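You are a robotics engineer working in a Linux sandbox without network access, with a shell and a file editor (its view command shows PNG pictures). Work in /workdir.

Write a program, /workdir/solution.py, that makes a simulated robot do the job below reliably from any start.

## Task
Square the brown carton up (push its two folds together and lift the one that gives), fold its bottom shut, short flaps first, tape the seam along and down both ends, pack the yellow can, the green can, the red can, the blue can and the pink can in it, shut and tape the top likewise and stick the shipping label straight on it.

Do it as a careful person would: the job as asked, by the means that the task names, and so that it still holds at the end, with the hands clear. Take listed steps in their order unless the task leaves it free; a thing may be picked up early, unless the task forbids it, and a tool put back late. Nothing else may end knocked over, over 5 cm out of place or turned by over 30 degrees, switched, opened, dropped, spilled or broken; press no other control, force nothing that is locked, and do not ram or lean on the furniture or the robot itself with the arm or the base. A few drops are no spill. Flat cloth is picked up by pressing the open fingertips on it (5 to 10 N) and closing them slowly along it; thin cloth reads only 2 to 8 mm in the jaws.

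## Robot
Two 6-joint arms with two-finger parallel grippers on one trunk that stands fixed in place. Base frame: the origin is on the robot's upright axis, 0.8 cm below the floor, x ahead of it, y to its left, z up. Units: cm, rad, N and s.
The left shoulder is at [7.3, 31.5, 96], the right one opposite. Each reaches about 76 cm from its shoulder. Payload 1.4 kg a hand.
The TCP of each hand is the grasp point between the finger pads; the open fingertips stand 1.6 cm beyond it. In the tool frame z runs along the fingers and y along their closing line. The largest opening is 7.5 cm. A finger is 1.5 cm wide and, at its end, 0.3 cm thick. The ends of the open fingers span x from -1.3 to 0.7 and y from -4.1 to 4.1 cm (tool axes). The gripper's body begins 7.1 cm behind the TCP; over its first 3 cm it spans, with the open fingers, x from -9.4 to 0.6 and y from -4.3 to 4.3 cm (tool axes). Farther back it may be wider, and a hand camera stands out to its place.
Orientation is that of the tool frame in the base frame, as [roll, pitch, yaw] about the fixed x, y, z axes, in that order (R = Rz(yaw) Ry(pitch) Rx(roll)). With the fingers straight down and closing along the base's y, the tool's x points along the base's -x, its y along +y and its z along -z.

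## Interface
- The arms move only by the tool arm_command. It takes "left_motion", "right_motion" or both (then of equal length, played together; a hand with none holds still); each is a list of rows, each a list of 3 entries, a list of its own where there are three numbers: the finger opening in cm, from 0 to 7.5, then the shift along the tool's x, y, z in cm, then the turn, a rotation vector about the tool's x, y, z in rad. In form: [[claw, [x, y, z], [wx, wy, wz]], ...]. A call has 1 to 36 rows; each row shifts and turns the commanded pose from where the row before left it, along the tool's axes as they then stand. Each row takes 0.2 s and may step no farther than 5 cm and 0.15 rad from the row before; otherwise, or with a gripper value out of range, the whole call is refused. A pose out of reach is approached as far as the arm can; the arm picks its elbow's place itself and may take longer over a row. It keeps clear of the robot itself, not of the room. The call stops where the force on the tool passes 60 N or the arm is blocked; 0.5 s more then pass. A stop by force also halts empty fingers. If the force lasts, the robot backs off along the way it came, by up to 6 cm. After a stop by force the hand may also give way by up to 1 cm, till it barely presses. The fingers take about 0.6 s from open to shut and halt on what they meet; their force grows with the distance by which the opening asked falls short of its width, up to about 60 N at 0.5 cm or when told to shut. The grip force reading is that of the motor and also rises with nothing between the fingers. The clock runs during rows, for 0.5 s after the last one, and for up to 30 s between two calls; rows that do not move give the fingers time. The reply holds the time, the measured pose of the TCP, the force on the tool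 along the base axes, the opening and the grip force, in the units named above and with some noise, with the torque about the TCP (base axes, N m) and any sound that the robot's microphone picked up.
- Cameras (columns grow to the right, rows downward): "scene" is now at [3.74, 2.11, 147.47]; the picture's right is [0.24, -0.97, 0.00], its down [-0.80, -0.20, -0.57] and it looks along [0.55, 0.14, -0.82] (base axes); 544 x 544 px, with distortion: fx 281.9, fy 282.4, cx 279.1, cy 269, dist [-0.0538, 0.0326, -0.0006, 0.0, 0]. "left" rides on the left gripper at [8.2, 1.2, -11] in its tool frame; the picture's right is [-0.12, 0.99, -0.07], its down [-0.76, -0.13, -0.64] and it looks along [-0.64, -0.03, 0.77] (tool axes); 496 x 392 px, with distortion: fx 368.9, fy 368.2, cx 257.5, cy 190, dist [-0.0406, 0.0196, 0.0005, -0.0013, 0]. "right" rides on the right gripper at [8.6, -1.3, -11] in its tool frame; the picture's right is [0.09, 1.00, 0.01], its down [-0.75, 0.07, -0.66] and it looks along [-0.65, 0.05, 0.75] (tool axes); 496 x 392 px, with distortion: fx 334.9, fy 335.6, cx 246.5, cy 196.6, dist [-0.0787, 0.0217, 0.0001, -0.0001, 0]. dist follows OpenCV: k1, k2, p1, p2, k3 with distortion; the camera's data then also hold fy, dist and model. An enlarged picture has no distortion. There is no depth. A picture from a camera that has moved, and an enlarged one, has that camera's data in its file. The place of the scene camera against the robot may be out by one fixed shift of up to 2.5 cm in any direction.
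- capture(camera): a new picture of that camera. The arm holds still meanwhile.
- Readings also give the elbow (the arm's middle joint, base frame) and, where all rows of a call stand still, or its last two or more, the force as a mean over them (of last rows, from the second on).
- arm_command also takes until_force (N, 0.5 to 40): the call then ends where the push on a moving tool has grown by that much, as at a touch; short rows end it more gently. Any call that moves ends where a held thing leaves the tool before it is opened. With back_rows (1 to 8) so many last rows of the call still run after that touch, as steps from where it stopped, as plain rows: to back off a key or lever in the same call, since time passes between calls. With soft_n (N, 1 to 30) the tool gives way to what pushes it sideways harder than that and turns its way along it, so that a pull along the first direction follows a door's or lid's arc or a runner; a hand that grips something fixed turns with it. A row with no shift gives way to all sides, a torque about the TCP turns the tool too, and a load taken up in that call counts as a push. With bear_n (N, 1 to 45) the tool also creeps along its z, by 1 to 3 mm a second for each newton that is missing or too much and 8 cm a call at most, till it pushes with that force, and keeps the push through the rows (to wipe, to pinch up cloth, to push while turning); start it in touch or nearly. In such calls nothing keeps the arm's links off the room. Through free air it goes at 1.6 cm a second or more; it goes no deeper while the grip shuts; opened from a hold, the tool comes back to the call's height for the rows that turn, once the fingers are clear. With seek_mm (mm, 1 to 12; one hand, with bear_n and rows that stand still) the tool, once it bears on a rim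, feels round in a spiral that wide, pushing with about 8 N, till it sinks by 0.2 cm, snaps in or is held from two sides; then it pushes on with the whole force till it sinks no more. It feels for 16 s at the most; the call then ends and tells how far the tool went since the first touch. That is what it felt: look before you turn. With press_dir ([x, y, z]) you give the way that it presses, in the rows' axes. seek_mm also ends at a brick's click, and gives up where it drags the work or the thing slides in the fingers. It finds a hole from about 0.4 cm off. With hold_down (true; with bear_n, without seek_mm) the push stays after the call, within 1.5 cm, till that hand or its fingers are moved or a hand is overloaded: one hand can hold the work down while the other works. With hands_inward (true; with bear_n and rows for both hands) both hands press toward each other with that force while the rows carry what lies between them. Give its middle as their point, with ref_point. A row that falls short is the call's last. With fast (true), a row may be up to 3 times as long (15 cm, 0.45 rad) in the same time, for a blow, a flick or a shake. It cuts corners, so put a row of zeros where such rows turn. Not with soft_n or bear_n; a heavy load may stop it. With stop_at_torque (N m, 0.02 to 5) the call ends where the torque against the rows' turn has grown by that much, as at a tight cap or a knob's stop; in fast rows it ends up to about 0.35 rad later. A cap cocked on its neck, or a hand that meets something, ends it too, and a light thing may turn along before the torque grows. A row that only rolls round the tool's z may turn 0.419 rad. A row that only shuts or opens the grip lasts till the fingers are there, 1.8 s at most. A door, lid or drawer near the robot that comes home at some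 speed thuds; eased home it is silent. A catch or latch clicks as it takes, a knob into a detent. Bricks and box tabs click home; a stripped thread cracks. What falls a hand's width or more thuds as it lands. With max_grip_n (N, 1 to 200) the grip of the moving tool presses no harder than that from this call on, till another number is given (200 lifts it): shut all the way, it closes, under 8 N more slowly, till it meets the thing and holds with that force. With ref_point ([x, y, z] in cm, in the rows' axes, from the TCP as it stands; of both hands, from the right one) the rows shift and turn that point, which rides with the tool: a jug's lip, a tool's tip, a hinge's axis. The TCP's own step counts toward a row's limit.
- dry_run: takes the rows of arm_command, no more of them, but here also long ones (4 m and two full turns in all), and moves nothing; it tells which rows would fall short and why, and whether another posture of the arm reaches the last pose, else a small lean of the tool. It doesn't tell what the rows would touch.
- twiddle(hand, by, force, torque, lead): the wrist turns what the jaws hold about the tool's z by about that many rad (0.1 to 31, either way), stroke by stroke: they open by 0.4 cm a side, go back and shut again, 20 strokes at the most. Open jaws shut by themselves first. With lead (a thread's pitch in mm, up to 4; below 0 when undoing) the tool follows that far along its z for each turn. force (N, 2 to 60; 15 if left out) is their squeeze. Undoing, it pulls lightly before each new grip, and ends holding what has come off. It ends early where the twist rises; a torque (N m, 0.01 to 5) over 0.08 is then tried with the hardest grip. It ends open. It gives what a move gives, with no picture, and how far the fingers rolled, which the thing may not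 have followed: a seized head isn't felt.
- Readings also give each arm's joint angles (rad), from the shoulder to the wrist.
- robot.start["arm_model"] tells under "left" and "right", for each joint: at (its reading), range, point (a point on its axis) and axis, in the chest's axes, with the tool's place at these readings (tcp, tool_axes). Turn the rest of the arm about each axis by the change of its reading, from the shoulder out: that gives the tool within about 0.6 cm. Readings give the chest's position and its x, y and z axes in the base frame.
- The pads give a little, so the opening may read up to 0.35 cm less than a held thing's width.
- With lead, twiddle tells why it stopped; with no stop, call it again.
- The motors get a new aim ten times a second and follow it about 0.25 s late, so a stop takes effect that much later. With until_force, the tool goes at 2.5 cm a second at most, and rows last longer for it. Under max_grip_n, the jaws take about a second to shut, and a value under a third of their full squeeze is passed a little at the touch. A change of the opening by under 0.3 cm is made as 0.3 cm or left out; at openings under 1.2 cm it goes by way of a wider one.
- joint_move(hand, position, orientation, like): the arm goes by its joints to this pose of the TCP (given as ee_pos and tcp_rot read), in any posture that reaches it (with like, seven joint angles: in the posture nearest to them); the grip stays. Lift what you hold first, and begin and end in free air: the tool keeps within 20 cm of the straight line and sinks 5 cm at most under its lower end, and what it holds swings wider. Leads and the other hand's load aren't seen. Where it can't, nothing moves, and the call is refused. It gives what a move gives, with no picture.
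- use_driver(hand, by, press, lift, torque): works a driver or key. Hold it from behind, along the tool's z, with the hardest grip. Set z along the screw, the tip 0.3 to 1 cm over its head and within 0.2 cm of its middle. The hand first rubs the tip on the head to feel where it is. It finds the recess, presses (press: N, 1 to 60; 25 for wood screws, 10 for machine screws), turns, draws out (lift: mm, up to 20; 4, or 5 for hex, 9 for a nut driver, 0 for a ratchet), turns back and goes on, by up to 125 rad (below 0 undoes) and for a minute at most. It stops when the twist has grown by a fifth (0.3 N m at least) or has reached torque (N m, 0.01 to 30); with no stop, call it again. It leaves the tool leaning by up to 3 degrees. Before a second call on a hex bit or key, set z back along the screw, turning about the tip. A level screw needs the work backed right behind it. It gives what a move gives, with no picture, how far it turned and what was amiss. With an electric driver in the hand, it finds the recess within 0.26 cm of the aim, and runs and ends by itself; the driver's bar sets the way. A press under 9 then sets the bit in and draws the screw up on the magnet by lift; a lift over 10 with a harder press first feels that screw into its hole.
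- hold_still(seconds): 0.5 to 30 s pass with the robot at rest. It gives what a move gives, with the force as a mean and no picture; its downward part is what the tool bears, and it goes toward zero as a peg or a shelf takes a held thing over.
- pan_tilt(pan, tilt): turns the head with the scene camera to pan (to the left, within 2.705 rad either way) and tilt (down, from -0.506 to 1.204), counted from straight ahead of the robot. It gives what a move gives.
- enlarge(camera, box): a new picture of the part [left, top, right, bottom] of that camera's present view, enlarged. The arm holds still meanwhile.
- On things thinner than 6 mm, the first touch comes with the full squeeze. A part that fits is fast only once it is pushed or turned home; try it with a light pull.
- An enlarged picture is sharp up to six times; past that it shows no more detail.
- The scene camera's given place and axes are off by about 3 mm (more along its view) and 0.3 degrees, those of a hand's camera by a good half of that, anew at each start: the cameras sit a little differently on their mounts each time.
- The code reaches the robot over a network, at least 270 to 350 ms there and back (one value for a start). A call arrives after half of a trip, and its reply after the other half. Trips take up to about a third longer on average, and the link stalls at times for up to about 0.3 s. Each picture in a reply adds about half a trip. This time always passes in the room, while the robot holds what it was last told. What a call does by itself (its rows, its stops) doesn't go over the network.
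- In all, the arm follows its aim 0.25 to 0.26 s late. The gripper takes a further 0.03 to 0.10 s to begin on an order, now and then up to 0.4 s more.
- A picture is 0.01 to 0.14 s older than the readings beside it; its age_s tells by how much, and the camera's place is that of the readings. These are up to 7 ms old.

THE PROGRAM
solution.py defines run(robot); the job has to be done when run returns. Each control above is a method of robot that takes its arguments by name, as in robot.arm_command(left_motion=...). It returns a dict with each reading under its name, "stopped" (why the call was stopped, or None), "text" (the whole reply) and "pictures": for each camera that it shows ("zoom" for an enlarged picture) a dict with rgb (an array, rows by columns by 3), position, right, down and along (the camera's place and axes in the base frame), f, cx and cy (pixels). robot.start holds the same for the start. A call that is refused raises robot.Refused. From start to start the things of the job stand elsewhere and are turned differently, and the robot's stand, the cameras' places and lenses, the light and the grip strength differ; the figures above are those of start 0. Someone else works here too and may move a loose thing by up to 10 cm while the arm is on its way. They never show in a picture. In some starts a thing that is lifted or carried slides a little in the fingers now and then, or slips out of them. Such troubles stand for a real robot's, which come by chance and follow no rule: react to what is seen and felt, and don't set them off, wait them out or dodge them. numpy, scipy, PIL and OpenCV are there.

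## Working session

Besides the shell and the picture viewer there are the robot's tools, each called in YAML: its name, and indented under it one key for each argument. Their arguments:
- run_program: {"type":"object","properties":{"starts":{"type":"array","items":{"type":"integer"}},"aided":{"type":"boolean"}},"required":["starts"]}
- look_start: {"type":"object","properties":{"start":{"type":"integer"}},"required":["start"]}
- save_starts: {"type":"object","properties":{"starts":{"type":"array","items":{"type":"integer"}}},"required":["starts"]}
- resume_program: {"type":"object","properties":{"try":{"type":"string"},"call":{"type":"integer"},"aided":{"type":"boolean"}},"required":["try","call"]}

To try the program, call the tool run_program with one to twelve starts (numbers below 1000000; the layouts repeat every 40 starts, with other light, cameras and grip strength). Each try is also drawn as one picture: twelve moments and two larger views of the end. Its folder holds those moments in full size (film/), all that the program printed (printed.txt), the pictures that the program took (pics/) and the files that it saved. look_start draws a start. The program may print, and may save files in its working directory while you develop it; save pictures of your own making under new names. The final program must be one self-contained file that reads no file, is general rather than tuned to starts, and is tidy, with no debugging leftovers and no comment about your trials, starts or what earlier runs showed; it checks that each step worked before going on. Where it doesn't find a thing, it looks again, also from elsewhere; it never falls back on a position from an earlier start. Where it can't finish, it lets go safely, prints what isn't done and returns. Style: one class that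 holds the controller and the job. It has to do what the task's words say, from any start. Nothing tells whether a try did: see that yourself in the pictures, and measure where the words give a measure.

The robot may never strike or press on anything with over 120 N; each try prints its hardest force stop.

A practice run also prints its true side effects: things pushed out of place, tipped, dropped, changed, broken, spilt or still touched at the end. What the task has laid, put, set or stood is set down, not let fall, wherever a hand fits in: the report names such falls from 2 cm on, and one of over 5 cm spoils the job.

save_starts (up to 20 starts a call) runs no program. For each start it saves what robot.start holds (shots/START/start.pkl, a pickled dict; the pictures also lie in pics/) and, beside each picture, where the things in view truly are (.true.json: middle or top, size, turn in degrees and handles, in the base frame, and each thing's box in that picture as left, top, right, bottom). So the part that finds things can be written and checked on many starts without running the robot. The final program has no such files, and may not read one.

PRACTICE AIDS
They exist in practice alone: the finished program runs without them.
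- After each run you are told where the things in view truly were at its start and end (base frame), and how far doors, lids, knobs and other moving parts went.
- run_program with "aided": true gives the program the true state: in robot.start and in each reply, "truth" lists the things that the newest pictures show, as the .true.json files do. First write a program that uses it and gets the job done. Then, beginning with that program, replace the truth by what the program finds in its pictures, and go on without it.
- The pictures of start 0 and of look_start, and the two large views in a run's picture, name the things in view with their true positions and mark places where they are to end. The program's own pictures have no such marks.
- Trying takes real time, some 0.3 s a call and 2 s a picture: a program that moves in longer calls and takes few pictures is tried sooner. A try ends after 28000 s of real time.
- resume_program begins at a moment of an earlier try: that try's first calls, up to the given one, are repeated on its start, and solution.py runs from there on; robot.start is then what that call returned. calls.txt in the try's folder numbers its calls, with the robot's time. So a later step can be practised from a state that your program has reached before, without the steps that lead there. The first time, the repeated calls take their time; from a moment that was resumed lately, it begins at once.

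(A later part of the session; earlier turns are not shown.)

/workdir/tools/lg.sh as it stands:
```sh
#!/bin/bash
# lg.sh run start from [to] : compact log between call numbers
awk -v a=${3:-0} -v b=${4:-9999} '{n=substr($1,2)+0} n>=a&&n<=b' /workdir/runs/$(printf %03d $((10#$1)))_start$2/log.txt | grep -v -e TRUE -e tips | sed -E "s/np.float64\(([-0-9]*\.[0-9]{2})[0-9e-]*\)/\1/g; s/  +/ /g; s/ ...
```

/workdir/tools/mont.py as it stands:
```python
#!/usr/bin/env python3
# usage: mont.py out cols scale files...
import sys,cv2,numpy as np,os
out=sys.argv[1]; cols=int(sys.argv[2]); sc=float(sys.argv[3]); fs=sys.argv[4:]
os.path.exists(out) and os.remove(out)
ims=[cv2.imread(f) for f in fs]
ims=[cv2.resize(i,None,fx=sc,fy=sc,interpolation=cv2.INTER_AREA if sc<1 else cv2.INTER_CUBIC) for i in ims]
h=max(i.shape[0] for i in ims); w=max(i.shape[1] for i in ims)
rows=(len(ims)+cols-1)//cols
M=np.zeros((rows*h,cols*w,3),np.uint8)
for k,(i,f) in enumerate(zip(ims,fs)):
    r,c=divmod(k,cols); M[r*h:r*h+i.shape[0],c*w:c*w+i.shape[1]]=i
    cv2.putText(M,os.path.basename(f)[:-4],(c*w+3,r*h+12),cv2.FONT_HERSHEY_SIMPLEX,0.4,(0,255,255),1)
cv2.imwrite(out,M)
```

```bash
cd /workdir && cat src/40_cans.py && cat src/dev.py && cat tools/o.py
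```

```text
    # ------------------------------------------------------------------ cans

    def note_can(self, colour, top):
        half = vec(self.can_radius, self.can_radius, (top[2] - self.table) / 2)
        self.cans[colour], self.obstacles[colour] = top, (top - half[2] * Z, EYE, half)

    @staticmethod
    def at_can(top, heading, tilt, opening=7.5):
        """The aim with the finger pads just below the shoulder of an upright can."""
        axes = downward(heading, tilt)
        return top - (2.1 + tilt / 50) * Z - axes[:, 2], axes, opening, NIL

    def can_grasp(self, hand, colour, top, tilts, lift=12):
        """The best tilt and aim for a can with its top at a point, or None."""
        choice = []
        for tilt in tilts:
            for heading in rad(np.arange(0, 360, 10)):
                aim = self.at_can(top, heading, tilt)
                margin = self.margin(hand, aim, changed(aim, lift * Z))
                if margin > 0.1:
                    gap = min(self.gaps(self.balls_at(hand, aim), colour).values())
                    choice += [(min(gap, 1.5) + 3 * min(margin, 0.5) - abs(tilt - 15) / 40, tilt, aim)] * int(gap > -0.3)
        return max(choice, key=lambda entry: entry[0])[1:] if choice else None

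    def take_can(self, hand, colour, tilt):
        """Grips a can and gives the aim in which it was gripped."""
        for _ in range(4):
            top = self.cans[colour]
            grasp = self.can_grasp(hand, colour, top, [tilt]) or self.can_grasp(hand, colour, top, [tilt], 0)
            if grasp is None:
                raise RuntimeError(f'the {colour} can is out of reach')
            self.travel(hand, changed(grasp[1], grasp[1][1] @ vec(3, 0, -6) + 1.5 * Z))
            self.see_can(colour, hand)
            if norm(self.cans[colour] - top) < 1.5 and norm(self.tip(hand) - top) < 10:
                aim = changed(grasp[1], self.cans[colour] - top)
                self.move(**{hand: [changed(aim, 4.5 * Z), aim]})
                self.grip(0, hand)
                self.show('gripped', [hand])  #DEV
                if abs(self.opening(hand) - 2 * self.can_radius) < 0.8:
                    axis = (np.linspace(self.cans[colour], vec(*self.cans[colour][:2], self.table), 5) - aim[0]) @ aim[1]
                    self.held[hand] = {'name': f'{colour} can', 'from': aim, 'tip': axis[4], 'top': axis[0], 'weight': 2,
                                       'middle': axis[2], 'balls': np.c_[axis[1:4], [self.can_radius + 0.4] * 3]}
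                    del self.obstacles[colour]
                    return aim
                self.grip(7.5, hand)
                self.nudge(hand, 7 * Z)
        raise RuntimeError(f'the {colour} can could not be gripped')

    def set_can_down(self, hand, colour, aim, opening):
        self.move(step=0.8, **{hand: [changed(aim, 1.2 * Z, 0), changed(aim, -0.1 * Z, 0, -2 * Z)]})
        self.note_can(colour, aim[0] + aim[1] @ self.held[hand]['top'])
        self.held[hand] = None
        self.move(dwell=3, **{hand: changed(aim, opening=opening)})

    def shift_can(self, colour, zone=None):
        """Stands a can on a free spot outside a zone of balls, where it can be gripped for packing."""
        top = self.cans[colour]
        spots = np.array([(x, y, top[2]) for x in range(22, 64, 2) for y in range(22, 70, 2)])
        spots = spots[[self.inside_table(spot) > 6 for spot in spots]]
        boxes = [box for name, box in self.obstacles.items() if name not in (colour, 'table')]
        ways = np.linspace(top, spots, 25) * vec(1, 1, 0) + (self.table + 2.5) * Z
        room = np.min([box_gap(ways, box) for box in boxes], axis=0) - self.can_radius
        free = room.min(0) > np.minimum(room[0], 1) - 0.1
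        cost = (norm(spots - top, axis=1) + 25 * ~free + 10 * np.maximum(4.5 - room[-1], 0)
                + 2 * np.maximum(norm((spots - ARMS['left'][1])[:, :2], axis=1) - 44, 0))
        allowed = room[-1] > 2
        if zone:
            for depth in (0, 4, 8):
                allowed &= (norm(spots[:, None] - depth * Z - zone[0], axis=-1) - zone[1]).min(1) > self.can_radius + 2.5
        for hand, for_good in product(HANDS, (True, False)):
            tilts = [tilt for tilt in (0, 15, 30, 45, 55, 63) if self.can_grasp(hand, colour, top, [tilt], 3)]
            for i in sorted(np.flatnonzero(allowed), key=cost.__getitem__):
                grasp = self.can_grasp(hand, colour, top, [tilt for tilt in tilts if self.can_grasp(hand, colour, spots[i], [tilt], 3)], 3)
                if grasp and (self.can_grasp('left', colour, spots[i], [SLOTS[colour][3]]) if for_good else zone):
                    return self.carry_can(hand, colour, grasp[0], spots[i], free[i])
        raise RuntimeError(f'there is no free spot for the {colour} can')

    def carry_can(self, hand, colour, tilt, spot, way_free):
        """Takes a can to a spot, just above the table where the way is free."""
        top = self.cans[colour]
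        start, end = self.take_can(hand, colour, tilt), self.can_grasp(hand, colour, spot, [tilt], 3)[1]
        postures = np.linspace(*(inverse(self.arm[hand], *aim[:2])[0] for aim in (start, end)), 9)
        way = [(start[0] + (end[0] - start[0]) * k / 8 + 1.8 * Z, downward(yaw_of(forward(self.arm[hand], q)), tilt), 0, NIL)
               for k, q in enumerate(postures)]
        if way_free and norm(self.cans[colour] - top) < 1 and self.margin(hand, *way) > 0.05 \
                and min(self.gaps(self.balls_at(hand, start, *way)).values()) > -0.3:
            self.move(step=2.5, **{hand: way})
        else:
            self.nudge(hand, 11 * Z)
            self.travel(hand, changed(end, 11 * Z, 0))
        self.set_can_down(hand, colour, end, 7.5)
        self.nudge(hand, 7 * Z)
        if hand == 'right':
            self.park(hand)

    def pack_can(self, colour):
        def over_slot(rise, opening=0):
            """High up, the arm does not reach with its fingers straight down, so that the can goes in aslant."""
            high = np.interp(rise, (10, 20), (0, 1))
            top = vec(x, y, 2 * BOARD - HEIGHT + self.can_radius * np.sin(rad(lean))) + turn(0, -rad(lean)) @ Z * height
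            slant = turn(1, -high * rad(max(20 - tilt, 0))) @ turn(0, -rad(lean))
            return placed((top * vec(1 - high / 2, 1 - high, 1) + rise * Z, slant),
                          self.at_can(NIL, rad(heading), tilt, opening))

        x, y, heading, tilt, lean = SLOTS[colour]
        if self.can_grasp('left', colour, self.cans[colour], [tilt]) is None:
            self.shift_can(colour)
        self.take_can('left', colour, tilt)
        height, loose = self.cans[colour][2] - self.table, self.opening('left') + 0.9
        self.nudge('left', 11 * Z, 2.5)
        self.approach(left=lambda: over_slot(20.5))
        self.picture('left')  #DEV
        self.move(self.carton, left=[over_slot(rise) for rise in (20, 10)], step=2)
        self.move(self.carton, left=over_slot(2), step=1)
        self.snap('in', self.carton[0]); self.show('in', ['left'])  #DEV
        self.set_can_down('left', colour, placed(self.carton, over_slot(0)), loose)
        del self.obstacles[colour]
        self.show('set', ['left'])  #DEV
        self.move(self.carton, left=[over_slot(rise, loose) for rise in (1, 2, 3, 10, 15)], step=2)
        self.packed.append(colour)

import pickle, base64, json, traceback, time
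np.set_printoptions(precision=2,suppress=True,linewidth=170)
class Dev(CartonPacker):
    def __init__(s,robot,state=None):
        s.n=0; super().__init__(robot); s.__dict__.update(state or {})
        if state and 'overview' in state: s.overview['rgb']=cv2.imdecode(s.overview['rgb'],1)
    def log(s,*a):
        with open('log.txt','a') as f: print(f'[{s.n}]',*[round(float(v),2) if isinstance(v,float) else v for v in a],file=f)
    def dump(s,name,v): pickle.dump(v,open(name+'.pkl','wb'))
    def save(s,tag=''):
        s.dump(f'state_{s.n}',{k:v for k,v in s.__dict__.items() if k not in('robot','reading','misses','last_match')}|({'overview':s.overview|{'rgb':cv2.imencode('.jpg',s.overview['rgb'],[1,97])[1]}} if hasattr(s,'overview') else {})|{'reading':{k:v for k,v in s.reading.items() if k!='pictures'}}); s.log('CHECKPOINT',tag,'t',s.reading['t'])
    def call(s,name,**kw):
        s.n+=1; r=super().call(name,**kw)
        if getattr(s,'leant',0)>8: s.log('LEANT',s.leant)
        s.leant=0
        if r.get('stopped'): s.log('STOP',r['stopped'])
        for l in r['text'].split('\n'):
            if l and not l.startswith(('t:','left_','right_','chest','head','left joints','right joints','stopped','taken','stops so far')) and 'times; it has' not in l and set(l[7:].split(', '))!={'rip'}: s.log('TEXT',l)
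        if r.get('truth') and r.get('pictures'): json.dump(r['truth'],open(f'truth_{s.n:03d}.json','w'))
        return r
    def lead(s,h,aim):
        m=inverse(s.arm[h],*s.within_reach(h,aim)[:2])
        if m[1]<0 and getattr(s,'warned',0)!=s.n: s.warned=s.n; s.log('UNREACHABLE',h,aim[0],*m)
        return super().lead(h,aim)
    def picture(s,camera='scene',at=None,half=None):
        c=super().picture(camera,at,half); k=camera[0] if at is None else 'z'
        cv2.imwrite(f'p{s.n:03d}{k}.jpg',c['rgb'][...,::-1],[1,97]); s.dump(f'p{s.n:03d}{k}',{a:b for a,b in c.items() if a!='rgb'}|{'q':{h:s.joints(h) for h in HANDS},'w':{h:s.opening(h) for h in HANDS},'state':{k:v for k,v in s.__dict__.items() if k not in('robot','reading','overview','misses','last_match')}})
        return c
    def show(s,tag='',hands=HANDS):
        s.log(tag,*[v for h in hands for v in ('|',h[0],s.tip(h).round(1),'lag',s.lag(h).round(1),'F',s.push(h).round(0),'w',s.opening(h))])
    def seen(s,name,x,share):
        T=s.truth(); t=T.get({'carton':'brown carton','tape gun':'red tape gun','label on its feeder':'shipping label','label':'shipping label'}.get(name,name)); e=''
        if t and name!='carton': e='off %s'%np.r_[x[:2]-t['centre'][:2],x[2]-(t['foot_top_z'][1] if 'can' in name else t['centre'][2]),x[4]-t['size'][0]/2 if 'can' in name else (deg(x[3])-t['yaw']+45)%90-45].round(1)
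        elif t: e='T '+' '.join(''.join(w[:1] for w in k.split()[2:4])+'%.0f'%v['now'] for k,v in sorted(T.items()) if abs(v.get('now',0))>0.9 and k[-9:] not in ('back wall','ight wall') and (s.stance!='upright' or 'bottom' not in k))+(' tilt %d'%t['tilt'] if t['tilt']%90 else '')
        s.log('see',name,np.r_[x[:3].round(1),round(deg(x[3])),x[4:].round(0 if name=='carton' else 2)],round(share,2),e)
    def truth(s): return {t['name']:t for t in s.reading.get('truth',[])}
    def tell(s,tag=''):
        T=s.truth(); b=T.get('brown carton'); i=T.get('brown carton inside')
        if T: s.log(tag,'TRUE',' '.join(''.join(w[:2] for w in k.split()[2:4])+'=%.0f'%t['now'] for k,t in sorted(T.items()) if abs(t.get('now',0))>0.9 and k[-9:] not in ('back wall','ight wall')),b and (b['centre'],b['yaw'],b['tilt']),i and i['top'])
    def snap(s,tag='',at=None,half=22):
        c=s.picture('scene',at,half); s.tell(tag); return c

def guarded(job):
    def run(robot):
        s=Dev(robot,STATE)
        try: job(s)
        except Exception: s.log('FAILED',' | '.join(l.strip() for l in traceback.format_exc().split('\n')[3:] if l.strip(' ~^') and 'File' not in l)[-700:])
        s.save('end')
    return run
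import sys,glob,os; sys.path.insert(0,'/workdir'); os.environ['OMP_NUM_THREADS']='1'
from core import *
def rundir(r=None): return sorted(glob.glob('/workdir/runs/*'),key=os.path.getmtime)[-1] if r is None else glob.glob('/workdir/runs/'+str(r).zfill(3)+('' if 'start' in str(r) else '_*'))[0]
def loadf(f):
    c=pickle.load(open(f[:-4]+'.pkl','rb')); c['rgb']=cv2.imread(f)[...,::-1].copy(); t=os.path.dirname(f)+'/truth_'+os.path.basename(f)[1:-5]+'.json'
    c['truth']={a['name']:a for a in json.load(open(t))} if os.path.exists(t) else {}; return c
def loadp(run,n): return loadf(glob.glob(rundir(run)+'/p%03d?.jpg'%n)[0])
def shot_truth(k):
    return {t['name']:t for f in glob.glob(f'/workdir/shots/{k}/pics/*.true.json') for t in json.load(open(f))['things']}
def draw(im,c,P,col=(0,255,255),r=1):
    for u in project(c,np.array(P)).reshape(-1,2): cv2.circle(im,(int(u[0]*8),int(u[1]*8)),r*8,col,-1,cv2.LINE_AA,3)
def sheet(ims,cols,size=None,f='/tmp/m.jpg'):
    ims=[cv2.resize(i,size,interpolation=cv2.INTER_AREA) for i in ims] if size else list(ims); ims+=[ims[0]*0]*(-len(ims)%cols)
    cv2.imwrite(f,np.vstack([np.hstack(ims[i:i+cols]) for i in range(0,len(ims),cols)]))
def offline(c,f=None):
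    "a Dev with the state of a saved picture"
    s=Dev.__new__(Dev); s.__dict__.update(c['state']); s.joints=lambda h:c['q'][h]; s.opening=lambda h:c['w'][h]; s.overview=c; s.log=lambda *a:None
    c.setdefault('camera','scene' if c['rgb'].shape[0]==c['rgb'].shape[1] else min(HANDS,key=lambda h:norm(s.pose(h)[0]-c['position'])))
    return s
def overlay(s,text=''):
    c,canvas,clear,_=s.last_match; im=np.clip(c['rgb'][...,::-1]*1.3,0,255).astype(np.uint8); k=cv2.resize(canvas,im.shape[1::-1],interpolation=0)
    im[cv2.resize(clear,im.shape[1::-1],interpolation=0)==0,0]=120
    im[:-1,:-1][(k[1:,:-1]!=k[:-1,:-1])|(k[:-1,1:]!=k[:-1,:-1])]=(0,255,0); cv2.putText(im,text,(5,30),0,1,(0,255,255),2); return im
def lognums(d,key): return [int(l[1:l.index(']')]) for l in open(d+'/log.txt') if key in l]
def cshape(s):
    def shape(x,eye):
        p,axes=pose_of(x)
        if s.stance!='lying': return carton_shape((p, axes), p[2] - s.table, x[4], x[5:], eye, 'red' not in s.obstacles)
        rim = turn(1, -rad(x[4])) @ X * WIDTH / 2 + vec(0, -HEIGHT / 2, BOARD / 2)
        return carton_shape((p + axes @ rim, axes @ turn(0, np.pi / 2)), HEIGHT + FLAP, x[4], x[5:], eye)
    return shape
```

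```bash
cd /workdir && W=150 tools/lg.sh 086 89 | head -40
```

```text
[78] SEARCH carton
[82] see carton [39.9 2.4 72.8 -66 2 0 0 0 0] 0.95 T 
[83] see carton [39.7 2.4 73.2 -66 2 0 0 0 0] 0.95 T 
[83] SEARCH tape gun
[87] see tape gun [39.5 -37.6 73.2 -70] 0.94 off [0.7 -1.7 -3 0.1]
[87] SEARCH label on its feeder
[91] see label on its feeder [61.2 -38.4 73.2 88] 0.65 off [6.9 -5 -7.6 0.4]
[91] SEARCH yellow can
[95] see yellow can [53.7 66 82.2 0 2.65] 0.96 off [2.8 31.9 -0.2 0.2]
[95] SEARCH green can
[99] see green can [59.5 37.4 82.2 0 2.65] 0.77 off [-0.7 0.3 -0.2 0.2]
[99] SEARCH red can
[103] see red can [35.6 -31.9 82.2 0 2.65] 0.58 off [-11 -50.7 -0.2 0.2]
[103] SEARCH blue can
[107] see blue can [63.1 11.7 82.2 0 2.65] 0.69 off [-0.7 0.1 -0.2 0.2]
[107] SEARCH pink can
[111] see pink can [42.3 38.1 82.2 0 2.65] 0.74 off [-0.7 0.3 -0.2 0.2]
[112] see yellow can [50.7 65 94.9 0 8.84] 0.88 off [-0.2 30.9 12.5 6.4]
[113] see green can [59.5 37.4 82.2 0 2.65] 0.78 off [-0.7 0.3 -0.2 0.2]
[114] see red can [40.2 -39.3 82.2 0 2.69] 0.92 off [-6.4 -58.1 -0.2 0.2]
[115] see blue can [63.1 11.7 82.2 0 2.65] 0.7 off [-0.7 0.1 -0.2 0.2]
[116] see pink can [42.1 37.9 82.1 0 2.38] 0.85 off [-0.9 0.1 -0.3 -0.1]
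[116] CP lay_carton_open t 173.8
[116] place [42 6 73.2] -75.0 {'pink': 1.6}
[116] TROUBLE there is no free spot for the red can
[122] see carton [39.7 2.4 73.2 -66 2 0 0 0 0] 0.95 T 
[122] CP lay_carton_open t 189.4
[122] place [42 6 73.2] -75.0 {'pink': 1.6}
[122] TROUBLE there is no free spot for the red can
[128] see carton [39.7 2.4 73.2 -66 2 0 0 0 0] 0.95 T 
[128] CP lay_carton_open t 201.0
[128] place [42 6 73.2] -75.0 {'pink': 1.6}
[128] TROUBLE there is no free spot for the red can
[134] see carton [39.7 2.4 73.2 -66 2 0 0 0 0] 0.95 T 
[134] CP lay_carton_open t 212.7
[134] place [42 6 73.2] -75.0 {'pink': 1.6}
[134] TROUBLE there is no free spot for the red can
[140] see carton [39.7 2.4 73.2 -66 2 0 0 0 0] 0.95 T 
[140] CP lay_carton_open t 224.2
[140] place [42 6 73.2] -75.0 {'pink': 1.6}
```

```bash
cd /workdir && for s in 80 81 83 84 85 86 88 90 95; do echo == $s; grep -m 14 "see " runs/086_start$s/log.txt | grep -v carton | sed 's/  */ /g' | cut -c1-110 | head -7; done; cat src/20_calib.py | sed -n 1,75p
```

```text
== 80
[88] see tape gun [ 56.1 -36.5 74.2 151. ] 0.68 off [ 8.8 -2.9 -3.5 -9.3]
[92] see label on its feeder [ 83. -26.5 74.2 151. ] 0.64 off [ 8.2 -3.5 -8.1 0.2]
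[96] see yellow can [70.1 23.1 83.2 0. 2.65] 0.75 off [-0.7 -0. 0.1 -0.2]
[100] see green can [44.4 26.5 83.2 0. 2.65] 0.74 off [-0.6 0.1 0.1 -0.2]
[104] see red can [ 40.1 -33.5 83.2 0. 2.65] 0.58 off [-21.9 -66.8 0.1 -0.2]
[108] see blue can [41.6 44.9 83.2 0. 2.65] 0.69 off [-0.6 0. 0.1 -0.2]
[112] see pink can [60.1 45.9 83.2 0. 2.65] 0.8 off [-0.7 -0.2 0.1 -0.2]
== 81
[87] see tape gun [ 36.7 -35.8 74. -69. ] 0.93 off [ 2. -1.9 -3.3 0.2]
[91] see label on its feeder [ 61.6 -29.9 74. -12. ] 0.74 off [ 5.8 -2.4 -7.9 3.1]
[95] see yellow can [45.1 42.3 83. 0. 2.65] 0.78 off [ 0.5 0.3 -0.2 -0.1]
[99] see green can [55. 37.1 83. 0. 2.65] 0.86 off [ 0.6 0.3 -0.2 -0.1]
[103] see red can [36.4 34.5 83. 0. 2.65] 0.74 off [ 0.4 0.2 -0.2 -0.1]
[107] see blue can [58.1 14.6 83. 0. 2.65] 0.83 off [ 0.6 0.2 -0.2 -0.1]
[111] see pink can [21.8 27.7 83. 0. 2.65] 0.84 off [ 0.4 0.1 -0.2 -0.1]
== 83
[87] see tape gun [ 48.5 -30.8 73.9 240. ] 0.93 off [ 2.4 -1.9 -3.1 0.8]
[91] see label on its feeder [ 69.6 -20.6 73.9 90. ] 0.63 off [ 5.2 -3.6 -7.7 1. ]
[95] see yellow can [77. 76.4 82.9 0. 2.65] 0.95 off [46.9 29.3 -0.2 0.1]
[99] see green can [58. 35.1 82.9 0. 2.65] 0.82 off [ 0.8 0.1 -0.2 0.1]
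[103] see red can [ 47.9 -24.1 82.9 0. 2.65] 0.76 off [ 3.2 -82.1 -0.2 0.1]
[107] see blue can [55.2 47.7 82.9 0. 2.65] 0.68 off [ 0.7 0.2 -0.2 0.1]
[111] see pink can [41.6 37.8 82.9 0. 2.65] 0.76 off [ 0.7 0.1 -0.2 0.1]
== 84
[87] see tape gun [ 38.1 -40.9 74.3 -71. ] 0.95 off [ 1.3 -1.9 -1.8 0.7]
[91] see label on its feeder [ 63.3 -38.1 74.3 42. ] 0.59 off [ 4.3 -5.4 -6.4 -26.4]
[95] see yellow can [64.5 24.4 83.3 0. 2.65] 0.77 off [-0.7 -0.8 1.6 -0.1]
[99] see green can [45.9 24.9 83.3 0. 2.65] 0.75 off [-0.5 -0.8 1.6 -0.1]
[103] see red can [ 34.4 -34.7 83.3 0. 2.65] 0.56 off [ -8.7 -85.7 1.6 -0.1]
[107] see blue can [43.2 35.9 83.3 0. 2.65] 0.71 off [-0.3 -0.8 1.6 -0.1]
[111] see pink can [64.4 1.5 83.3 0. 2.65] 0.66 off [-0.7 -0.5 1.6 -0.1]
== 85
[87] see tape gun [ 32.9 -40.7 73.1 -80. ] 0.9 off [ 1.8 -2.1 -2.9 0.4]
[91] see label on its feeder [ 56.4 -39.6 73.1 146. ] 0.62 off [ 6.3 -4. -7.5 0. ]
[95] see yellow can [59.7 34.3 82.1 0. 2.65] 0.77 off [ 0.4 0.2 -0.2 0.1]
[99] see green can [55.7 25.6 82.1 0. 2.65] 0.77 off [ 0.4 0.1 -0.2 0.1]
[103] see red can [58.6 10.6 82.1 0. 2.65] 0.75 off [ 0.6 0.1 -0.2 0.1]
[107] see blue can [32.9 46.7 82.1 0. 2.65] 0.75 off [ 0.3 0.1 -0.2 0.1]
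[111] see pink can [41.8 22. 82.1 0. 2.65] 0.71 off [ 0.5 0.1 -0.2 0.1]
== 86
[88] see tape gun [ 34.6 -38.8 74.4 -83. ] 0.92 off [ 0.5 -2.2 -2.8 0. ]
[92] see label on its feeder [ 64.1 -37.4 74.4 57. ] 0.67 off [ 6.2 -3. -7.5 -41.4]
[96] see yellow can [43.7 34.2 83.4 0. 2.65] 0.88 off [-0.8 0.1 -0.4 -0.2]
[100] see green can [61.4 2.8 83.4 0. 2.65] 0.89 off [-0.9 -0. -0.4 -0.2]
[104] see red can [ 31.9 -32.5 83.4 0. 2.65] 0.64 off [-34. -59.3 -0.4 -0.2]
[108] see blue can [64.4 15.8 83.4 0. 2.65] 0.88 off [-0.8 -0. -0.4 -0.2]
[112] see pink can [28.2 25.2 83.4 0. 2.65] 0.89 off [-0.9 0.1 -0.4 -0.2]
== 88
[87] see tape gun [ 35.8 -36.1 73.9 -88. ] 0.93 off [ 1.3 -2.3 -3.8 0.3]
[91] see label on its feeder [ 57. -40.4 73.9 1. ] 0.82 off [ 4.7 -4.1 -8.4 -0.4]
[95] see yellow can [33.2 70.5 82.9 0. 2.65] 0.97 off [-23.7 33.3 -0.7 -0.1]
[99] see green can [24.2 32. 82.9 0. 2.65] 0.77 off [ 0.2 0.4 -0.7 -0.1]
[103] see red can [ 33.1 -29.5 82.9 0. 2.65] 0.69 off [ -0.1 -58.6 -0.7 -0.1]
[107] see blue can [55.6 23.4 82.9 0. 2.65] 0.83 off [ 0.4 0.1 -0.7 -0.1]
[111] see pink can [35.1 39.4 82.9 0. 2.65] 0.86 off [ 0.3 0.4 -0.7 -0.1]
== 90
[87] see tape gun [ 29.6 -37.5 74.3 -86. ] 0.94 off [ 0.7 -2.3 -3.1 0.9]
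[91] see label on its feeder [ 50.5 -42.3 74.3 34. ] 0.93 off [ 4.9 -3.9 -7.7 -0.3]
[95] see yellow can [47.3 29.2 83.3 0. 2.65] 0.8 off [-1. -0.2 0.5 -0.1]
[99] see green can [34.9 22.6 83.3 0. 2.65] 0.69 off [-0.9 -0.2 0.5 -0.1]
[103] see red can [60.6 20.8 83.3 0. 2.65] 0.78 off [-0.9 -0.1 0.5 -0.1]
[107] see blue can [51. 38.1 83.3 0. 2.65] 0.77 off [-1. -0.2 0.5 -0.1]
[111] see pink can [38.4 46.4 83.3 0. 2.65] 0.81 off [-1. -0.2 0.5 -0.1]
== 95
[87] see tape gun [ 54.7 -43.7 74.1 -65. ] 0.92 off [ 2.8 -2.5 -3.4 0.7]
[91] see label on its feeder [ 74. -46.9 74.1 90. ] 0.73 off [ 7. -5.6 -8.1 -6.9]
[95] see yellow can [64.5 26.6 83.1 0. 2.65] 0.8 off [ 0.4 -0.3 -0. -0.2]
[99] see green can [35.1 18.9 83.1 0. 2.65] 0.77 off [ 0.4 -0.2 -0. -0.2]
[103] see red can [ 49.6 -37.4 83.1 0. 2.65] 0.66 off [-19. -37.4 -0. -0.2]
[107] see blue can [55.8 17. 83.1 0. 2.65] 0.73 off [ 0.4 -0.2 -0. -0.2]
[111] see pink can [64.3 14. 83.1 0. 2.65] 0.82 off [ 0.2 -0.2 -0. -0.2]

    # ------------------------------------------------------------------ cameras

    def picture(self, camera='scene', at=None, half=None):
        """A picture with its camera's corrected pose; with at, an enlarged one of that spot of the scene."""
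        if at is None:
            raw = self.call('capture', camera=camera)['pictures'][camera]
        else:
            size = self.overview['rgb'].shape[0]
            r = min(size / 2, half * self.overview['focus'][0] / ((at - self.overview['position'])
                                                                  @ self.overview['axes'][:, 2]))
            u = np.clip(project(self.overview, at), r, size - r)
            raw = self.call('enlarge', camera=camera, box=[int(v) for v in np.r_[u - r, u + r]])['pictures']['zoom']
        position, axes = vec(*raw['position']), frame(vec(*raw['along']), vec(*raw['right']))
        if camera == 'scene':
            position, axes = position + self.camera_offset[:3], rotation(self.camera_offset[3:]) @ axes
        else:
            (read_p, read_axes), (p, true_axes) = self.read_pose(camera), self.pose(camera)
            correction = true_axes @ read_axes.T
            position, axes = p + correction @ (position - read_p), correction @ axes
        return {'rgb': np.asarray(raw['rgb'], np.uint8), 'position': position, 'axes': axes,
                'focus': vec(raw['f'], raw.get('fy', raw['f'])), 'centre': vec(raw['cx'], raw['cy']),
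                'k': raw.get('dist', (0, 0)), 'camera': camera}

    @staticmethod
    def features(picture):
        grey = cv2.normalize(cv2.cvtColor(picture['rgb'], cv2.COLOR_RGB2GRAY), None, 0, 255, cv2.NORM_MINMAX)
        points, looks = cv2.SIFT_create(1500, contrastThreshold=0.03).detectAndCompute(grey, None)
        return np.array([point.pt for point in points]), looks

    def find_leaflet(self):
        """The rough middle of the leaflet: where the table holds the most print."""
        points = on_level(self.overview, self.features(self.overview)[0], 85)
        points = points[(points[:, 0] > 45) & (norm(points[:, :2], axis=1) < 105)]
        near = norm(points[:, None] - points, axis=-1) < 18
        return points[near[near.sum(1).argmax()]].mean(0)

    def tour(self, hand, poses, opening, stops):
        """Visits some of the poses, as unlike each other as can be, and yields at each."""
        choice = np.array([q for q, margin in (inverse(self.arm[hand], *pose) for pose in poses) if margin > 0.2])
        choice = choice[self.clearance(hand, choice, opening) > 3]
        chosen = [PARKED]
        for _ in range(min(stops, len(choice))):
            apart = norm((choice[:, None] - np.array(chosen)) * vec(3, 2, 2, 1, 1, 0.7), axis=-1)
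            chosen.append(choice[apart.min(1).argmax()])
        del chosen[0]
        while chosen:
            q = chosen.pop(np.abs(chosen - self.posture[hand]).max(1).argmin())
            self.travel(hand, (*forward(self.arm[hand], q), opening, NIL))
            yield

    @staticmethod
    def poses_facing(hand, target):
        """Poses in which the hand's camera sees the target."""
        random = np.random.default_rng(0)
        for _ in range(1500):
            eye = random.uniform((18, -18, 94), (48, 40, 128)) * vec(1, -SIDE[hand], 1)
            axes = frame(target - eye, random.normal(size=3)) @ frame(vec(-0.54, 0, 0.84), X).T
            yield eye - axes @ vec(8.4, 0, -11), axes

    def poses_showing_tip(self, hand):
        """Poses in which the scene camera sees the shut fingers' tip against a light ground."""
        random, eye = np.random.default_rng(0), self.overview['position']
        brightness = self.overview['rgb'].max(2)
        light = cv2.erode(brightness, np.ones((21, 21))) > 0.5 * self.white.max()
        for _ in range(2500):
            tip = random.uniform((26, -12, 88), (52, 26, 103)) * vec(1, -SIDE[hand], 1)
            axes = frame(vec(0, 0.5 * SIDE[hand], -1) + 0.6 * random.normal(size=3), random.normal(size=3))
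            sight, pose = unit(tip - eye), (tip - axes @ FINGERTIP, axes)
            column, row = project(self.overview, tip).astype(int)
            q, margin = inverse(self.arm[hand], *pose)
            if margin > 0.2 and light[row, column] and abs(sight @ axes[:, 2]) < 0.6:
                points, radii = arm_balls(self.arm[hand], q[None], hand_balls(0))
                off = norm(np.cross(points[0] - tip - 1.5 * axes[:, 2], sight), axis=1)
                if (off > radii + 1)[radii > 1.55].all():
```

```bash
cd /workdir && ls runs/086_start89/*.jpg | tr '\n' ' ' | sed 's/runs\/086_start89\///g' | cut -c1-900; rm -f /tmp/m.jpg; python3 tools/mont.py /tmp/m.jpg 3 1 runs/086_start89/p094s.jpg runs/086_start89/p095z.jpg runs/086_start89/p103z.jpg
```

```text
p004s.jpg p005z.jpg p007l.jpg p009l.jpg p011l.jpg p013l.jpg p015l.jpg p017l.jpg p019l.jpg p021z.jpg p023z.jpg p025z.jpg p027z.jpg p029z.jpg p031z.jpg p033z.jpg p035z.jpg p037z.jpg p039z.jpg p042r.jpg p044r.jpg p046r.jpg p048r.jpg p050r.jpg p052r.jpg p054r.jpg p056z.jpg p058z.jpg p060z.jpg p062z.jpg p064z.jpg p066z.jpg p068z.jpg p070z.jpg p072z.jpg p074z.jpg p076s.jpg p081s.jpg p082z.jpg p083z.jpg p086s.jpg p087z.jpg p090s.jpg p091z.jpg p094s.jpg p095z.jpg p098s.jpg p099z.jpg p102s.jpg p103z.jpg p106s.jpg p107z.jpg p110s.jpg p111z.jpg p112z.jpg p113z.jpg p114z.jpg p115z.jpg p116z.jpg p122z.jpg p128z.jpg p134z.jpg p140z.jpg 
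```

View /tmp/m.jpg

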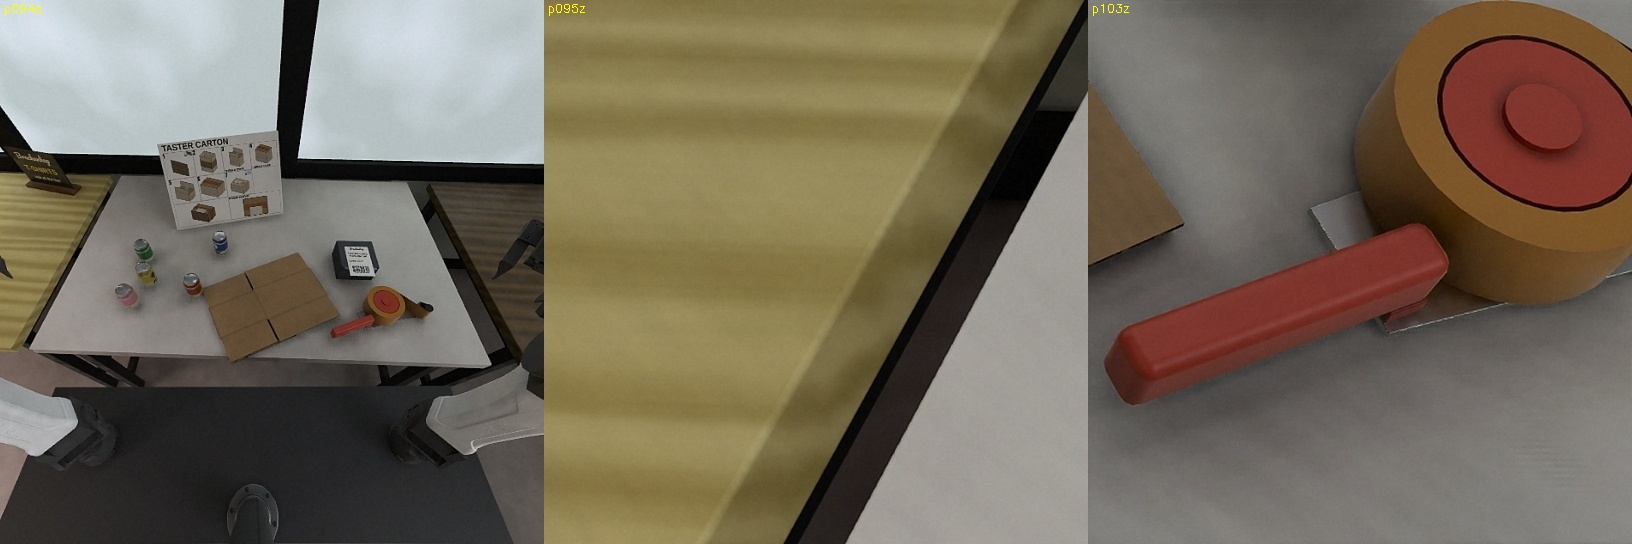

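```bash
cd /workdir && sed -n 75,175p src/20_calib.py; cat tools/ed.py; ls shots/0 shots/0/pics
```

```text
                if (off > radii + 1)[radii > 1.55].all():
                    yield pose

    def sight_tip(self, hand):
        """The ray from the scene camera to the shut fingers' tip."""
        p, axes = self.pose(hand)
        picture = self.picture(at=p + axes @ FINGERTIP, half=5)
        root, end = project(picture, np.array([p, p + axes @ FINGERTIP]))
        brightness = cv2.GaussianBlur(picture['rgb'].max(2), (0, 0), 1.5)
        near = norm(np.indices(brightness.shape).T - len(brightness) / 2, axis=-1) < 0.37 * len(brightness)
        dark = near & (brightness < np.percentile(brightness, (3, 80)) @ (0.6, 0.4))
        for pixels in blobs(opened(dark, 9))[:1]:
            along = pixels @ unit(end - root)
            pixels = pixels[along > along.max() - 35]
            if pixels.std(0).max() < 22:
                return [(hand, self.joints(hand), rays(picture, pixels.mean(0)))]
        return []

    def sight_leaflet(self, hand, sheet, print_on_sheet):
        """Rays from the scene camera and from the hand's one (tool frame) to the same bits of print."""
        picture = self.picture(hand)
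        points, looks = self.features(picture)
        pairs = cv2.BFMatcher().knnMatch(looks, print_on_sheet[1], k=2) if len(points) else []
        pairs = np.array([(a.queryIdx, a.trainIdx) for a, b in pairs if a.distance < 0.8 * b.distance])
        if len(pairs) < 15:
            return []
        here, there = points[pairs[:, 0]], print_on_sheet[0][pairs[:, 1]]
        good = np.flatnonzero(cv2.findHomography(there, here, cv2.RANSAC, 3)[1])
        if len(np.unique(there[good], axis=0)) < 12:
            return []
        good = good[np.linspace(0, len(good) - 1, min(len(good), 50)).astype(int)]
        p, axes = self.pose(hand)
        return [(hand, self.joints(hand), rays(sheet, there[good]), (picture['position'] - p) @ axes,
                 rays(picture, here[good]) @ axes)]

    def adjust(self, sights, leaflet):
        """Fits the arms and the cameras so that the rays of all sights meet; the leaflet is a plane."""
        spread = {'joints': np.tile(rad([1.2, 1.2, 1.2, 3, 3, 3]), (2, 1)),
                  'mounts': np.tile([0.7, 0.7, 0.3, 0.01, 0.012, 0.005], (2, 1)),
                  'cameras': np.tile([0.2, 0.2, 0.2, 0.0035, 0.0035, 0.0035], (2, 1)),
                  'scene': vec(1.2, 1.2, 1.2, 0.0035, 0.0035, 0.0035), 'plane': vec(8, 0.5, 0.5),
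                  'scatter': np.full((len(sights), 6), rad(0.1))}
        ends = np.cumsum([s.size for s in spread.values()])
        to_leaflet = leaflet - self.overview['position']

        def unpack(x):
            v = {name: s * part.reshape(s.shape) for (name, s), part in zip(spread.items(), np.split(x, ends))}
            return v, {hand: (SIDE[hand], ARMS[hand][1] + m[:3], rotation(m[3:] - 0.01 * Y))
                       for hand, m in zip(HANDS, v['mounts'])}

        def errors(x):
            v, arms = unpack(x)
            eye, head, misses = self.overview['position'] + v['scene'][:3], rotation(v['scene'][3:]), []
            normal = frame(to_leaflet, Z) @ vec(*v['plane'][1:], 1)
            postures = np.array([sight[1] for sight in sights]) + v['scatter']
            for hand, offset, camera in zip(HANDS, v['joints'], v['cameras']):
                lens = rotation(camera[3:])
                for (owner, _, seen, *own), p, axes in zip(sights, *forward(arms[hand], postures + offset)):
                    seen = seen @ head.T
                    if owner == hand and own:
                        points = eye + seen * ((norm(to_leaflet) + v['plane'][0]) / (seen @ normal))[:, None]
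                        meant = unit(points - p - axes @ (own[0] + camera[:3]))
                        misses.append(500 * (meant - own[1] @ (axes @ lens).T).ravel())
                    elif owner == hand:
                        misses.append(np.cross(p + 1.3 * axes[:, 2] - eye, seen) / 0.08)
            self.misses = misses  #DEV
            return np.concatenate(misses), x

        v, self.arm = unpack(fit(errors, np.zeros(ends[-1]), [100, 20, 4, 1.5, 1.5]))
        self.joint_offset, self.camera_offset = dict(zip(HANDS, v['joints'])), v['scene']
        self.log('tips', [round(0.08 * float(norm(m)), 2) for m in self.misses if len(m) == 3], 'views', [round(float(np.median(abs(m))), 1) for m in self.misses if len(m) > 3], 'scatter', deg(v['scatter']).std(), 'joints', deg(v['joints']).round(1).tolist(), 'scene', v['scene'][:3])  #DEV
        eye = self.overview['position'] + v['scene'][:3]
        return eye + to_leaflet + v['plane'][0] * unit(to_leaflet), unit(frame(to_leaflet, Z) @ vec(*v['plane'][1:], 1))

    def calibrate(self):
        """Finds the errors of the arms and of the scene camera from views of the leaflet and the fingertips."""
        self.park(*HANDS)
        self.call('pan_tilt', pan=0, tilt=0.95)
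        self.overview = self.picture()
        self.white = np.median(plan_view(self.overview, vec(50, 0, USUAL_TABLE), EYE, (20, 55), 1).reshape(-1, 3), axis=0)
        middle = self.find_leaflet()
        self.obstacles['leaflet'] = (middle, frame(Z, middle), vec(12, 24, 15))
        sheet = self.picture(at=middle, half=24)
        print_on_sheet, sights = self.features(sheet), []
        for hand in HANDS:
            before = len(sights)
            for _ in self.tour(hand, self.poses_facing(hand, middle), 7.5, 7):
                sights += self.sight_leaflet(hand, sheet, print_on_sheet)
            for _ in self.tour(hand, self.poses_showing_tip(hand), 0, 10):
                sights += self.sight_tip(hand)
            self.park(hand)
            if len(sights) - before < 7:
                raise RuntimeError(f'the {hand} hand is not seen well enough')
        self.dump('sights', (sights, middle))  #DEV
        middle, normal = self.adjust(sights, middle)
        self.obstacles['leaflet'] = (middle, frame(normal, Z), vec(18, 25, 1))
        self.overview = self.picture()
        for hand in HANDS:
            self.take_over(hand, 7.5, True)
def sub(f,*pairs):
    f='/workdir/'+(f if '/' in f else 'src/'+f); t=open(f).read()
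    for a,b in zip(pairs[::2],pairs[1::2]):
        assert a in t,(f,a); t=t.replace(a,b)
    open(f,'w').write(t)
def method(f,name,new):
    import re
    f='/workdir/src/'+f; t=open(f).read(); m=re.search(r'(    @staticmethod\n)?    def '+name+r'\(.*?(?=\n    (def |@|# ---)|\Z)',t,re.S)
    open(f,'w').write(t[:m.start()]+new.strip('\n')+('\n' if new else '')+t[m.end()+(not new):])
shots/0:
pics
start.pkl

shots/0/pics:
000_left.json
000_left.png
000_left.true.json
000_right.json
000_right.png
000_right.true.json
000_scene.json
000_scene.png
000_scene.true.json
```

```bash
cd /workdir && cat src/50_square.py
```

```text
    # ------------------------------------------------------------------ squaring up

    @staticmethod
    def at_fold(hand, x, z, force=NIL):
        """Fingers that point down and in at a fold of the flat carton; the upper right one keeps it from riding up."""
        axes, opening = frame(-SIDE[hand] * X - Z, -Y), 1.5 * (hand == 'right')
        return touch(vec(x, 0, z) + axes[:, 1] * opening / 2, axes, opening, force)

    def squaring_zone(self, pose):
        """Balls that cover the room needed to slide the flat carton to a pose, open it and work on it."""
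        sheet = np.array([(x, y, 0.5) for x in np.linspace(-9, 24, 9) for y in np.linspace(-11.5, 11.5, 7)])
        sweep = np.vstack([p + sheet @ axes.T for p, axes in (between(self.carton, pose, t) for t in (0.35, 0.7, 1))])
        overhang = pose[0] + np.array([(-18, y, 9) for y in range(-12, 13, 4)]) @ pose[1].T
        arms = [self.balls_at(hand, placed(pose, self.at_fold(hand, x, 0.8))) for hand, x in zip(HANDS, (-12, 27))]
        return (np.vstack([sweep, overhang, self.bench + 16 * Z, arms[0][0], arms[1][0]]),
                np.r_[[2.5] * (len(sweep) + len(overhang)), 18, arms[0][1], arms[1][1]])

    def squaring_place(self):
        """The place for the flat carton that is near the bench and has the fewest things in the way."""
        def cost(pose):
            gaps = self.gaps(self.squaring_zone(pose), 'table', 'carton')
            return (sum(4 * (gap < 1) if name in SLOTS else 5 * max(2 - gap, 0) ** 2 for name, gap in gaps.items())
                    + 100 * max(0.35 - self.margin('left', placed(pose, self.at_fold('left', -11, 0))), 0)
                    + norm(pose[0] - self.bench - 4 * Y) + 0.3 * abs(deg(yaw_of(pose)) + 90))

        return min(((self.bench + vec(x, y, 0), turn(2, rad(yaw))) for x in (-1, 1, 3, 5) for y in range(-2, 19, 2)
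                    for yaw in (-105, -97, -90, -83, -75)), key=cost)

    def make_room(self):
        """Stands cans aside that are in the way, and slides the flat carton to where both hands get at its folds."""
        for _ in range(4):
            place = self.squaring_place()
            zone = self.squaring_zone(place)
            self.log('place', place[0], deg(yaw_of(place)), {k: round(float(v), 1) for k, v in self.gaps(zone, 'table', 'carton').items() if v < 2})  #DEV
            for colour in sorted(SLOTS, key=lambda name: -self.cans[name][1]):
                if self.gaps(zone)[colour] < 1 or self.cans[colour][1] < 20 and self.cans[colour][0] < 60:
                    self.shift_can(colour, zone)
            self.slide_flat_carton(place)
            room = min(self.gaps(self.squaring_zone(self.carton), 'table', 'carton').values())
            self.log('room', room, apart(self.carton, place))  #DEV
            if apart(self.carton, place) < (3.5 if room > 0.2 else 1):
                return
        raise RuntimeError('the flat carton does not slide')

    def slide_flat_carton(self, place):
        def press(hand, height, force=0):
            point = vec(7.5 + 13 * SIDE[hand], np.clip(36 - start[0][0], -4.5, 7), height)
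            to_base = (ARMS[hand][1] - start[0]) @ start[1] - point
            return touch(point, downward(np.arctan2(to_base[1], to_base[0]), 3), 0, -force * Z)

        start = self.carton
        self.approach(**{hand: lambda hand=hand: press(hand, 6) for hand in HANDS})
        self.move_both(self.carton, press, [(1,), (0.8, 7)])
        self.show('pressed')  #DEV
        self.move(**{hand: [placed(between(self.carton, place, t), press(hand, 0.8, 7)) for t in np.linspace(0, 1, 7)]
                     for hand in HANDS})
        self.show('slid')  #DEV
        self.move(**{hand: changed(self.aim[hand], force=self.push(hand) * (X + Y) - 7 * Z) for hand in HANDS})
        self.show('pushed')  #DEV
        self.move_both(place, press, [(1,), (8,)])
        self.carton = place
        self.see_carton()

    def approach(self, **aims):
        """Takes the hands to aims in the carton's frame, and follows if the carton has been moved meanwhile."""
        for _ in range(4):
            before = self.carton
            for hand, aim in aims.items():
                self.travel(hand, aim(), self.carton)
            self.see_carton()
            if apart(self.carton, before) < 1.2:
                return
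        raise RuntimeError('the carton does not stay in its place')

    def open_carton(self):
        """Pushes the folds together and lifts the one that gives till the carton is past square."""
        def brace(force):
            return self.at_fold('left', -10.3, 0.15, vec(force, 0, -3))

        def lift(angle, force):
            fold = 10.1 * X + turn(1, -rad(angle)) @ X * 15
            return self.at_fold('right', fold[0], level + fold[2], -force * unit(fold + 10.6 * X))

        outside = {'left': -12, 'right': 28}
        self.approach(**{hand: lambda hand=hand: self.at_fold(hand, outside[hand], 8) for hand in HANDS})
        self.move(self.carton, **{hand: self.at_fold(hand, outside[hand], -0.3, -2 * Z) for hand in HANDS})
        self.expect('a hand does not get down to its fold', *HANDS, within=1.7)
        self.log('level', self.table, *[self.tip(hand)[2] - self.table for hand in HANDS])  #DEV
        self.set_table(np.mean([self.tip(hand)[2] for hand in HANDS]) - 0.1)
        level, start = self.tip('right')[2] - self.table + 0.1, self.shear
        self.move(self.carton, 0.5, right=changed(lift(start, 0), 2.5 * X))
        level -= self.lag('right')[2]
        self.move(self.carton, 0.5, left=changed(brace(0), 0.1 * Z), right=lift(start, 0))
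        self.show('seated')  #DEV
        squeeze = np.interp(start, (5, 18), (40, 20))
        self.move(self.carton, left=brace(squeeze), right=lift(start, squeeze), dwell=1)
        rising = [(start + 3, squeeze), (start + 7, 0.65 * squeeze), (start + 17, 17)]
        self.move(self.carton, 0.4, left=[brace(force) for _, force in rising], right=[lift(*step) for step in rising])
        self.show('lifted')  #DEV
        self.shear = start + 15
        self.see_carton()
        if self.shear < 14:
            self.shear = start
            self.move(self.carton, 0.5, left=brace(12), right=lift(start, 12))
            raise RuntimeError('the fold does not give')
        easing = [(angle, np.interp(angle, (30, 50, 70), (11, 7, 5))) for angle in np.linspace(30, 104, 8)]
        self.move(self.carton, 1, left=[brace(force * np.cos(rad(angle) / 2.5)) for angle, force in easing],
                  right=[lift(*step) for step in easing], dwell=2)
        self.show('104'); self.snap('104', self.carton[0] + 7 * Z, 25)  #DEV
        self.carton = (self.carton[0] + self.carton[1][:, 0] * max(self.carton[0][1] - 5, 0), self.carton[1])
        self.move(self.carton, 1, left=changed(brace(0), 0.4 * Z, force=4 * X), right=lift(100, 5))
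        self.move(self.carton, 1, left=brace(0), right=[lift(angle, force) for angle, force in ((90, 2), (75, 1), (60, 0))])
        self.move(self.carton, left=[self.at_fold('left', -12, 1.5), self.at_fold('left', -14, 8)],
                  right=[changed(lift(60, 0), vec(3, 0, 1.5)), changed(lift(60, 0), vec(6, 0, 6))])
        self.shear = 55
        self.see_carton()
        if self.shear < 40:
            raise RuntimeError('the carton does not stay open')

    def stand_carton_up(self):
        """Takes the lying tube by its upper bottom flap and tips it onto its top flaps."""
        def pinch(tipped, pitch, lift, opening=0):
            fingers = turn(0, -rad(pitch)) @ Z
            hinge = vec(WIDTH * np.cos(rad(self.shear)), -HEIGHT - FLAP, WIDTH * np.sin(rad(self.shear)))
            return (vec(0, foot, lift) + turn(0, -rad(tipped)) @ hinge - 5.5 * fingers, frame(fingers, X), opening, NIL)

        foot = HEIGHT / 2 + FLAP
        self.park('left')
        self.approach(right=lambda: changed(pinch(0, 120, 0.5, 4), -5.5 * Y))
        self.move(self.carton, 2, right=[changed(pinch(0, 120, -0.8, 4), -4.5 * Y), pinch(0, 120, -2.3, 4)])
        self.move(self.carton, 0.5, right=pinch(0, 115, 0.3), dwell=1)
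        if self.opening('right') < 0.12:
            raise RuntimeError('the fingers missed the flap')
        axes = turn(2, rad(-45 - self.shear / 2))
        goal = (self.bench - axes @ vec(WIDTH / 2 * np.cos(rad(self.shear)), foot + WIDTH / 2 * np.sin(rad(self.shear)), 0), axes)
        self.move(step=2, right=[placed(between(self.carton, goal, t), pinch(tipped, pitch, 1.5))
                                 for tipped, pitch, t in ((20, 118, 0.2), (38, 135, 0.6), (60, 160, 1))])
        self.move(goal, 1, right=[pinch(60, 160, 0), pinch(75, 160, 0), pinch(90, 158, 0)])
        self.grip(5, 'right')
        self.nudge('right', -6 * self.aim['right'][1][:, 2])
        self.stance, self.carton = 'bottom up', (self.bench + (HEIGHT + FLAP) * Z, axes)
        self.see_carton()

    def true_carton_up(self):
        """Shears the standing tube by its short flaps until it springs back to square."""
        def pinch(hand, shear, height, opening):
            half = turn(2, rad(shear - 90) / 2)
            return half.T @ X * SIDE[hand] * LENGTH / 2 + (6 + height) * Z, half @ frame(0.5 * Y - Z, -Y), opening, NIL

        beyond = 53
        for slack in (4.5, 7, 9):
            self.approach(**{hand: lambda hand=hand: placed((NIL, turn(2, rad(self.shear - 90) / 2)), pinch(hand, self.shear, 5, 5))
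                             for hand in HANDS[::-1]})
            self.move_both((self.carton[0], self.carton[1] @ turn(2, rad(self.shear - 90) / 2)), pinch, [(self.shear, 4, 5), (self.shear, 0, 5)])
            self.grip(0, *HANDS)
            if min(map(self.opening, HANDS)) < 0.12:
                raise RuntimeError('the fingers missed a flap')
            way = np.sign(90 - self.shear)
            self.carton, self.shear = (self.bench + vec(-2, 0, HEIGHT + FLAP), turn(2, -np.pi / 2)), 90
            self.move_both(self.carton, pinch, [(90, 1, 0), (90 + way * beyond / 2, 1, 0), (90 + way * beyond, 1, 0)], spin=0.08, dwell=2)
            self.snap('sheared', self.carton[0])  #DEV
            self.move_both(self.carton, pinch, [(90 + way * beyond / 2, 1, 0), (90, 1, 0), (90, 0, 0)], spin=0.08)
            self.grip(4, *HANDS)
            self.move_both(self.carton, pinch, [(90, 5, 4)])
            self.see_carton()
            if abs(self.shear - 91) < slack:
                return
            beyond = 57 if np.sign(90 - self.shear) == way else 30
        raise RuntimeError('the carton does not stay square')
```

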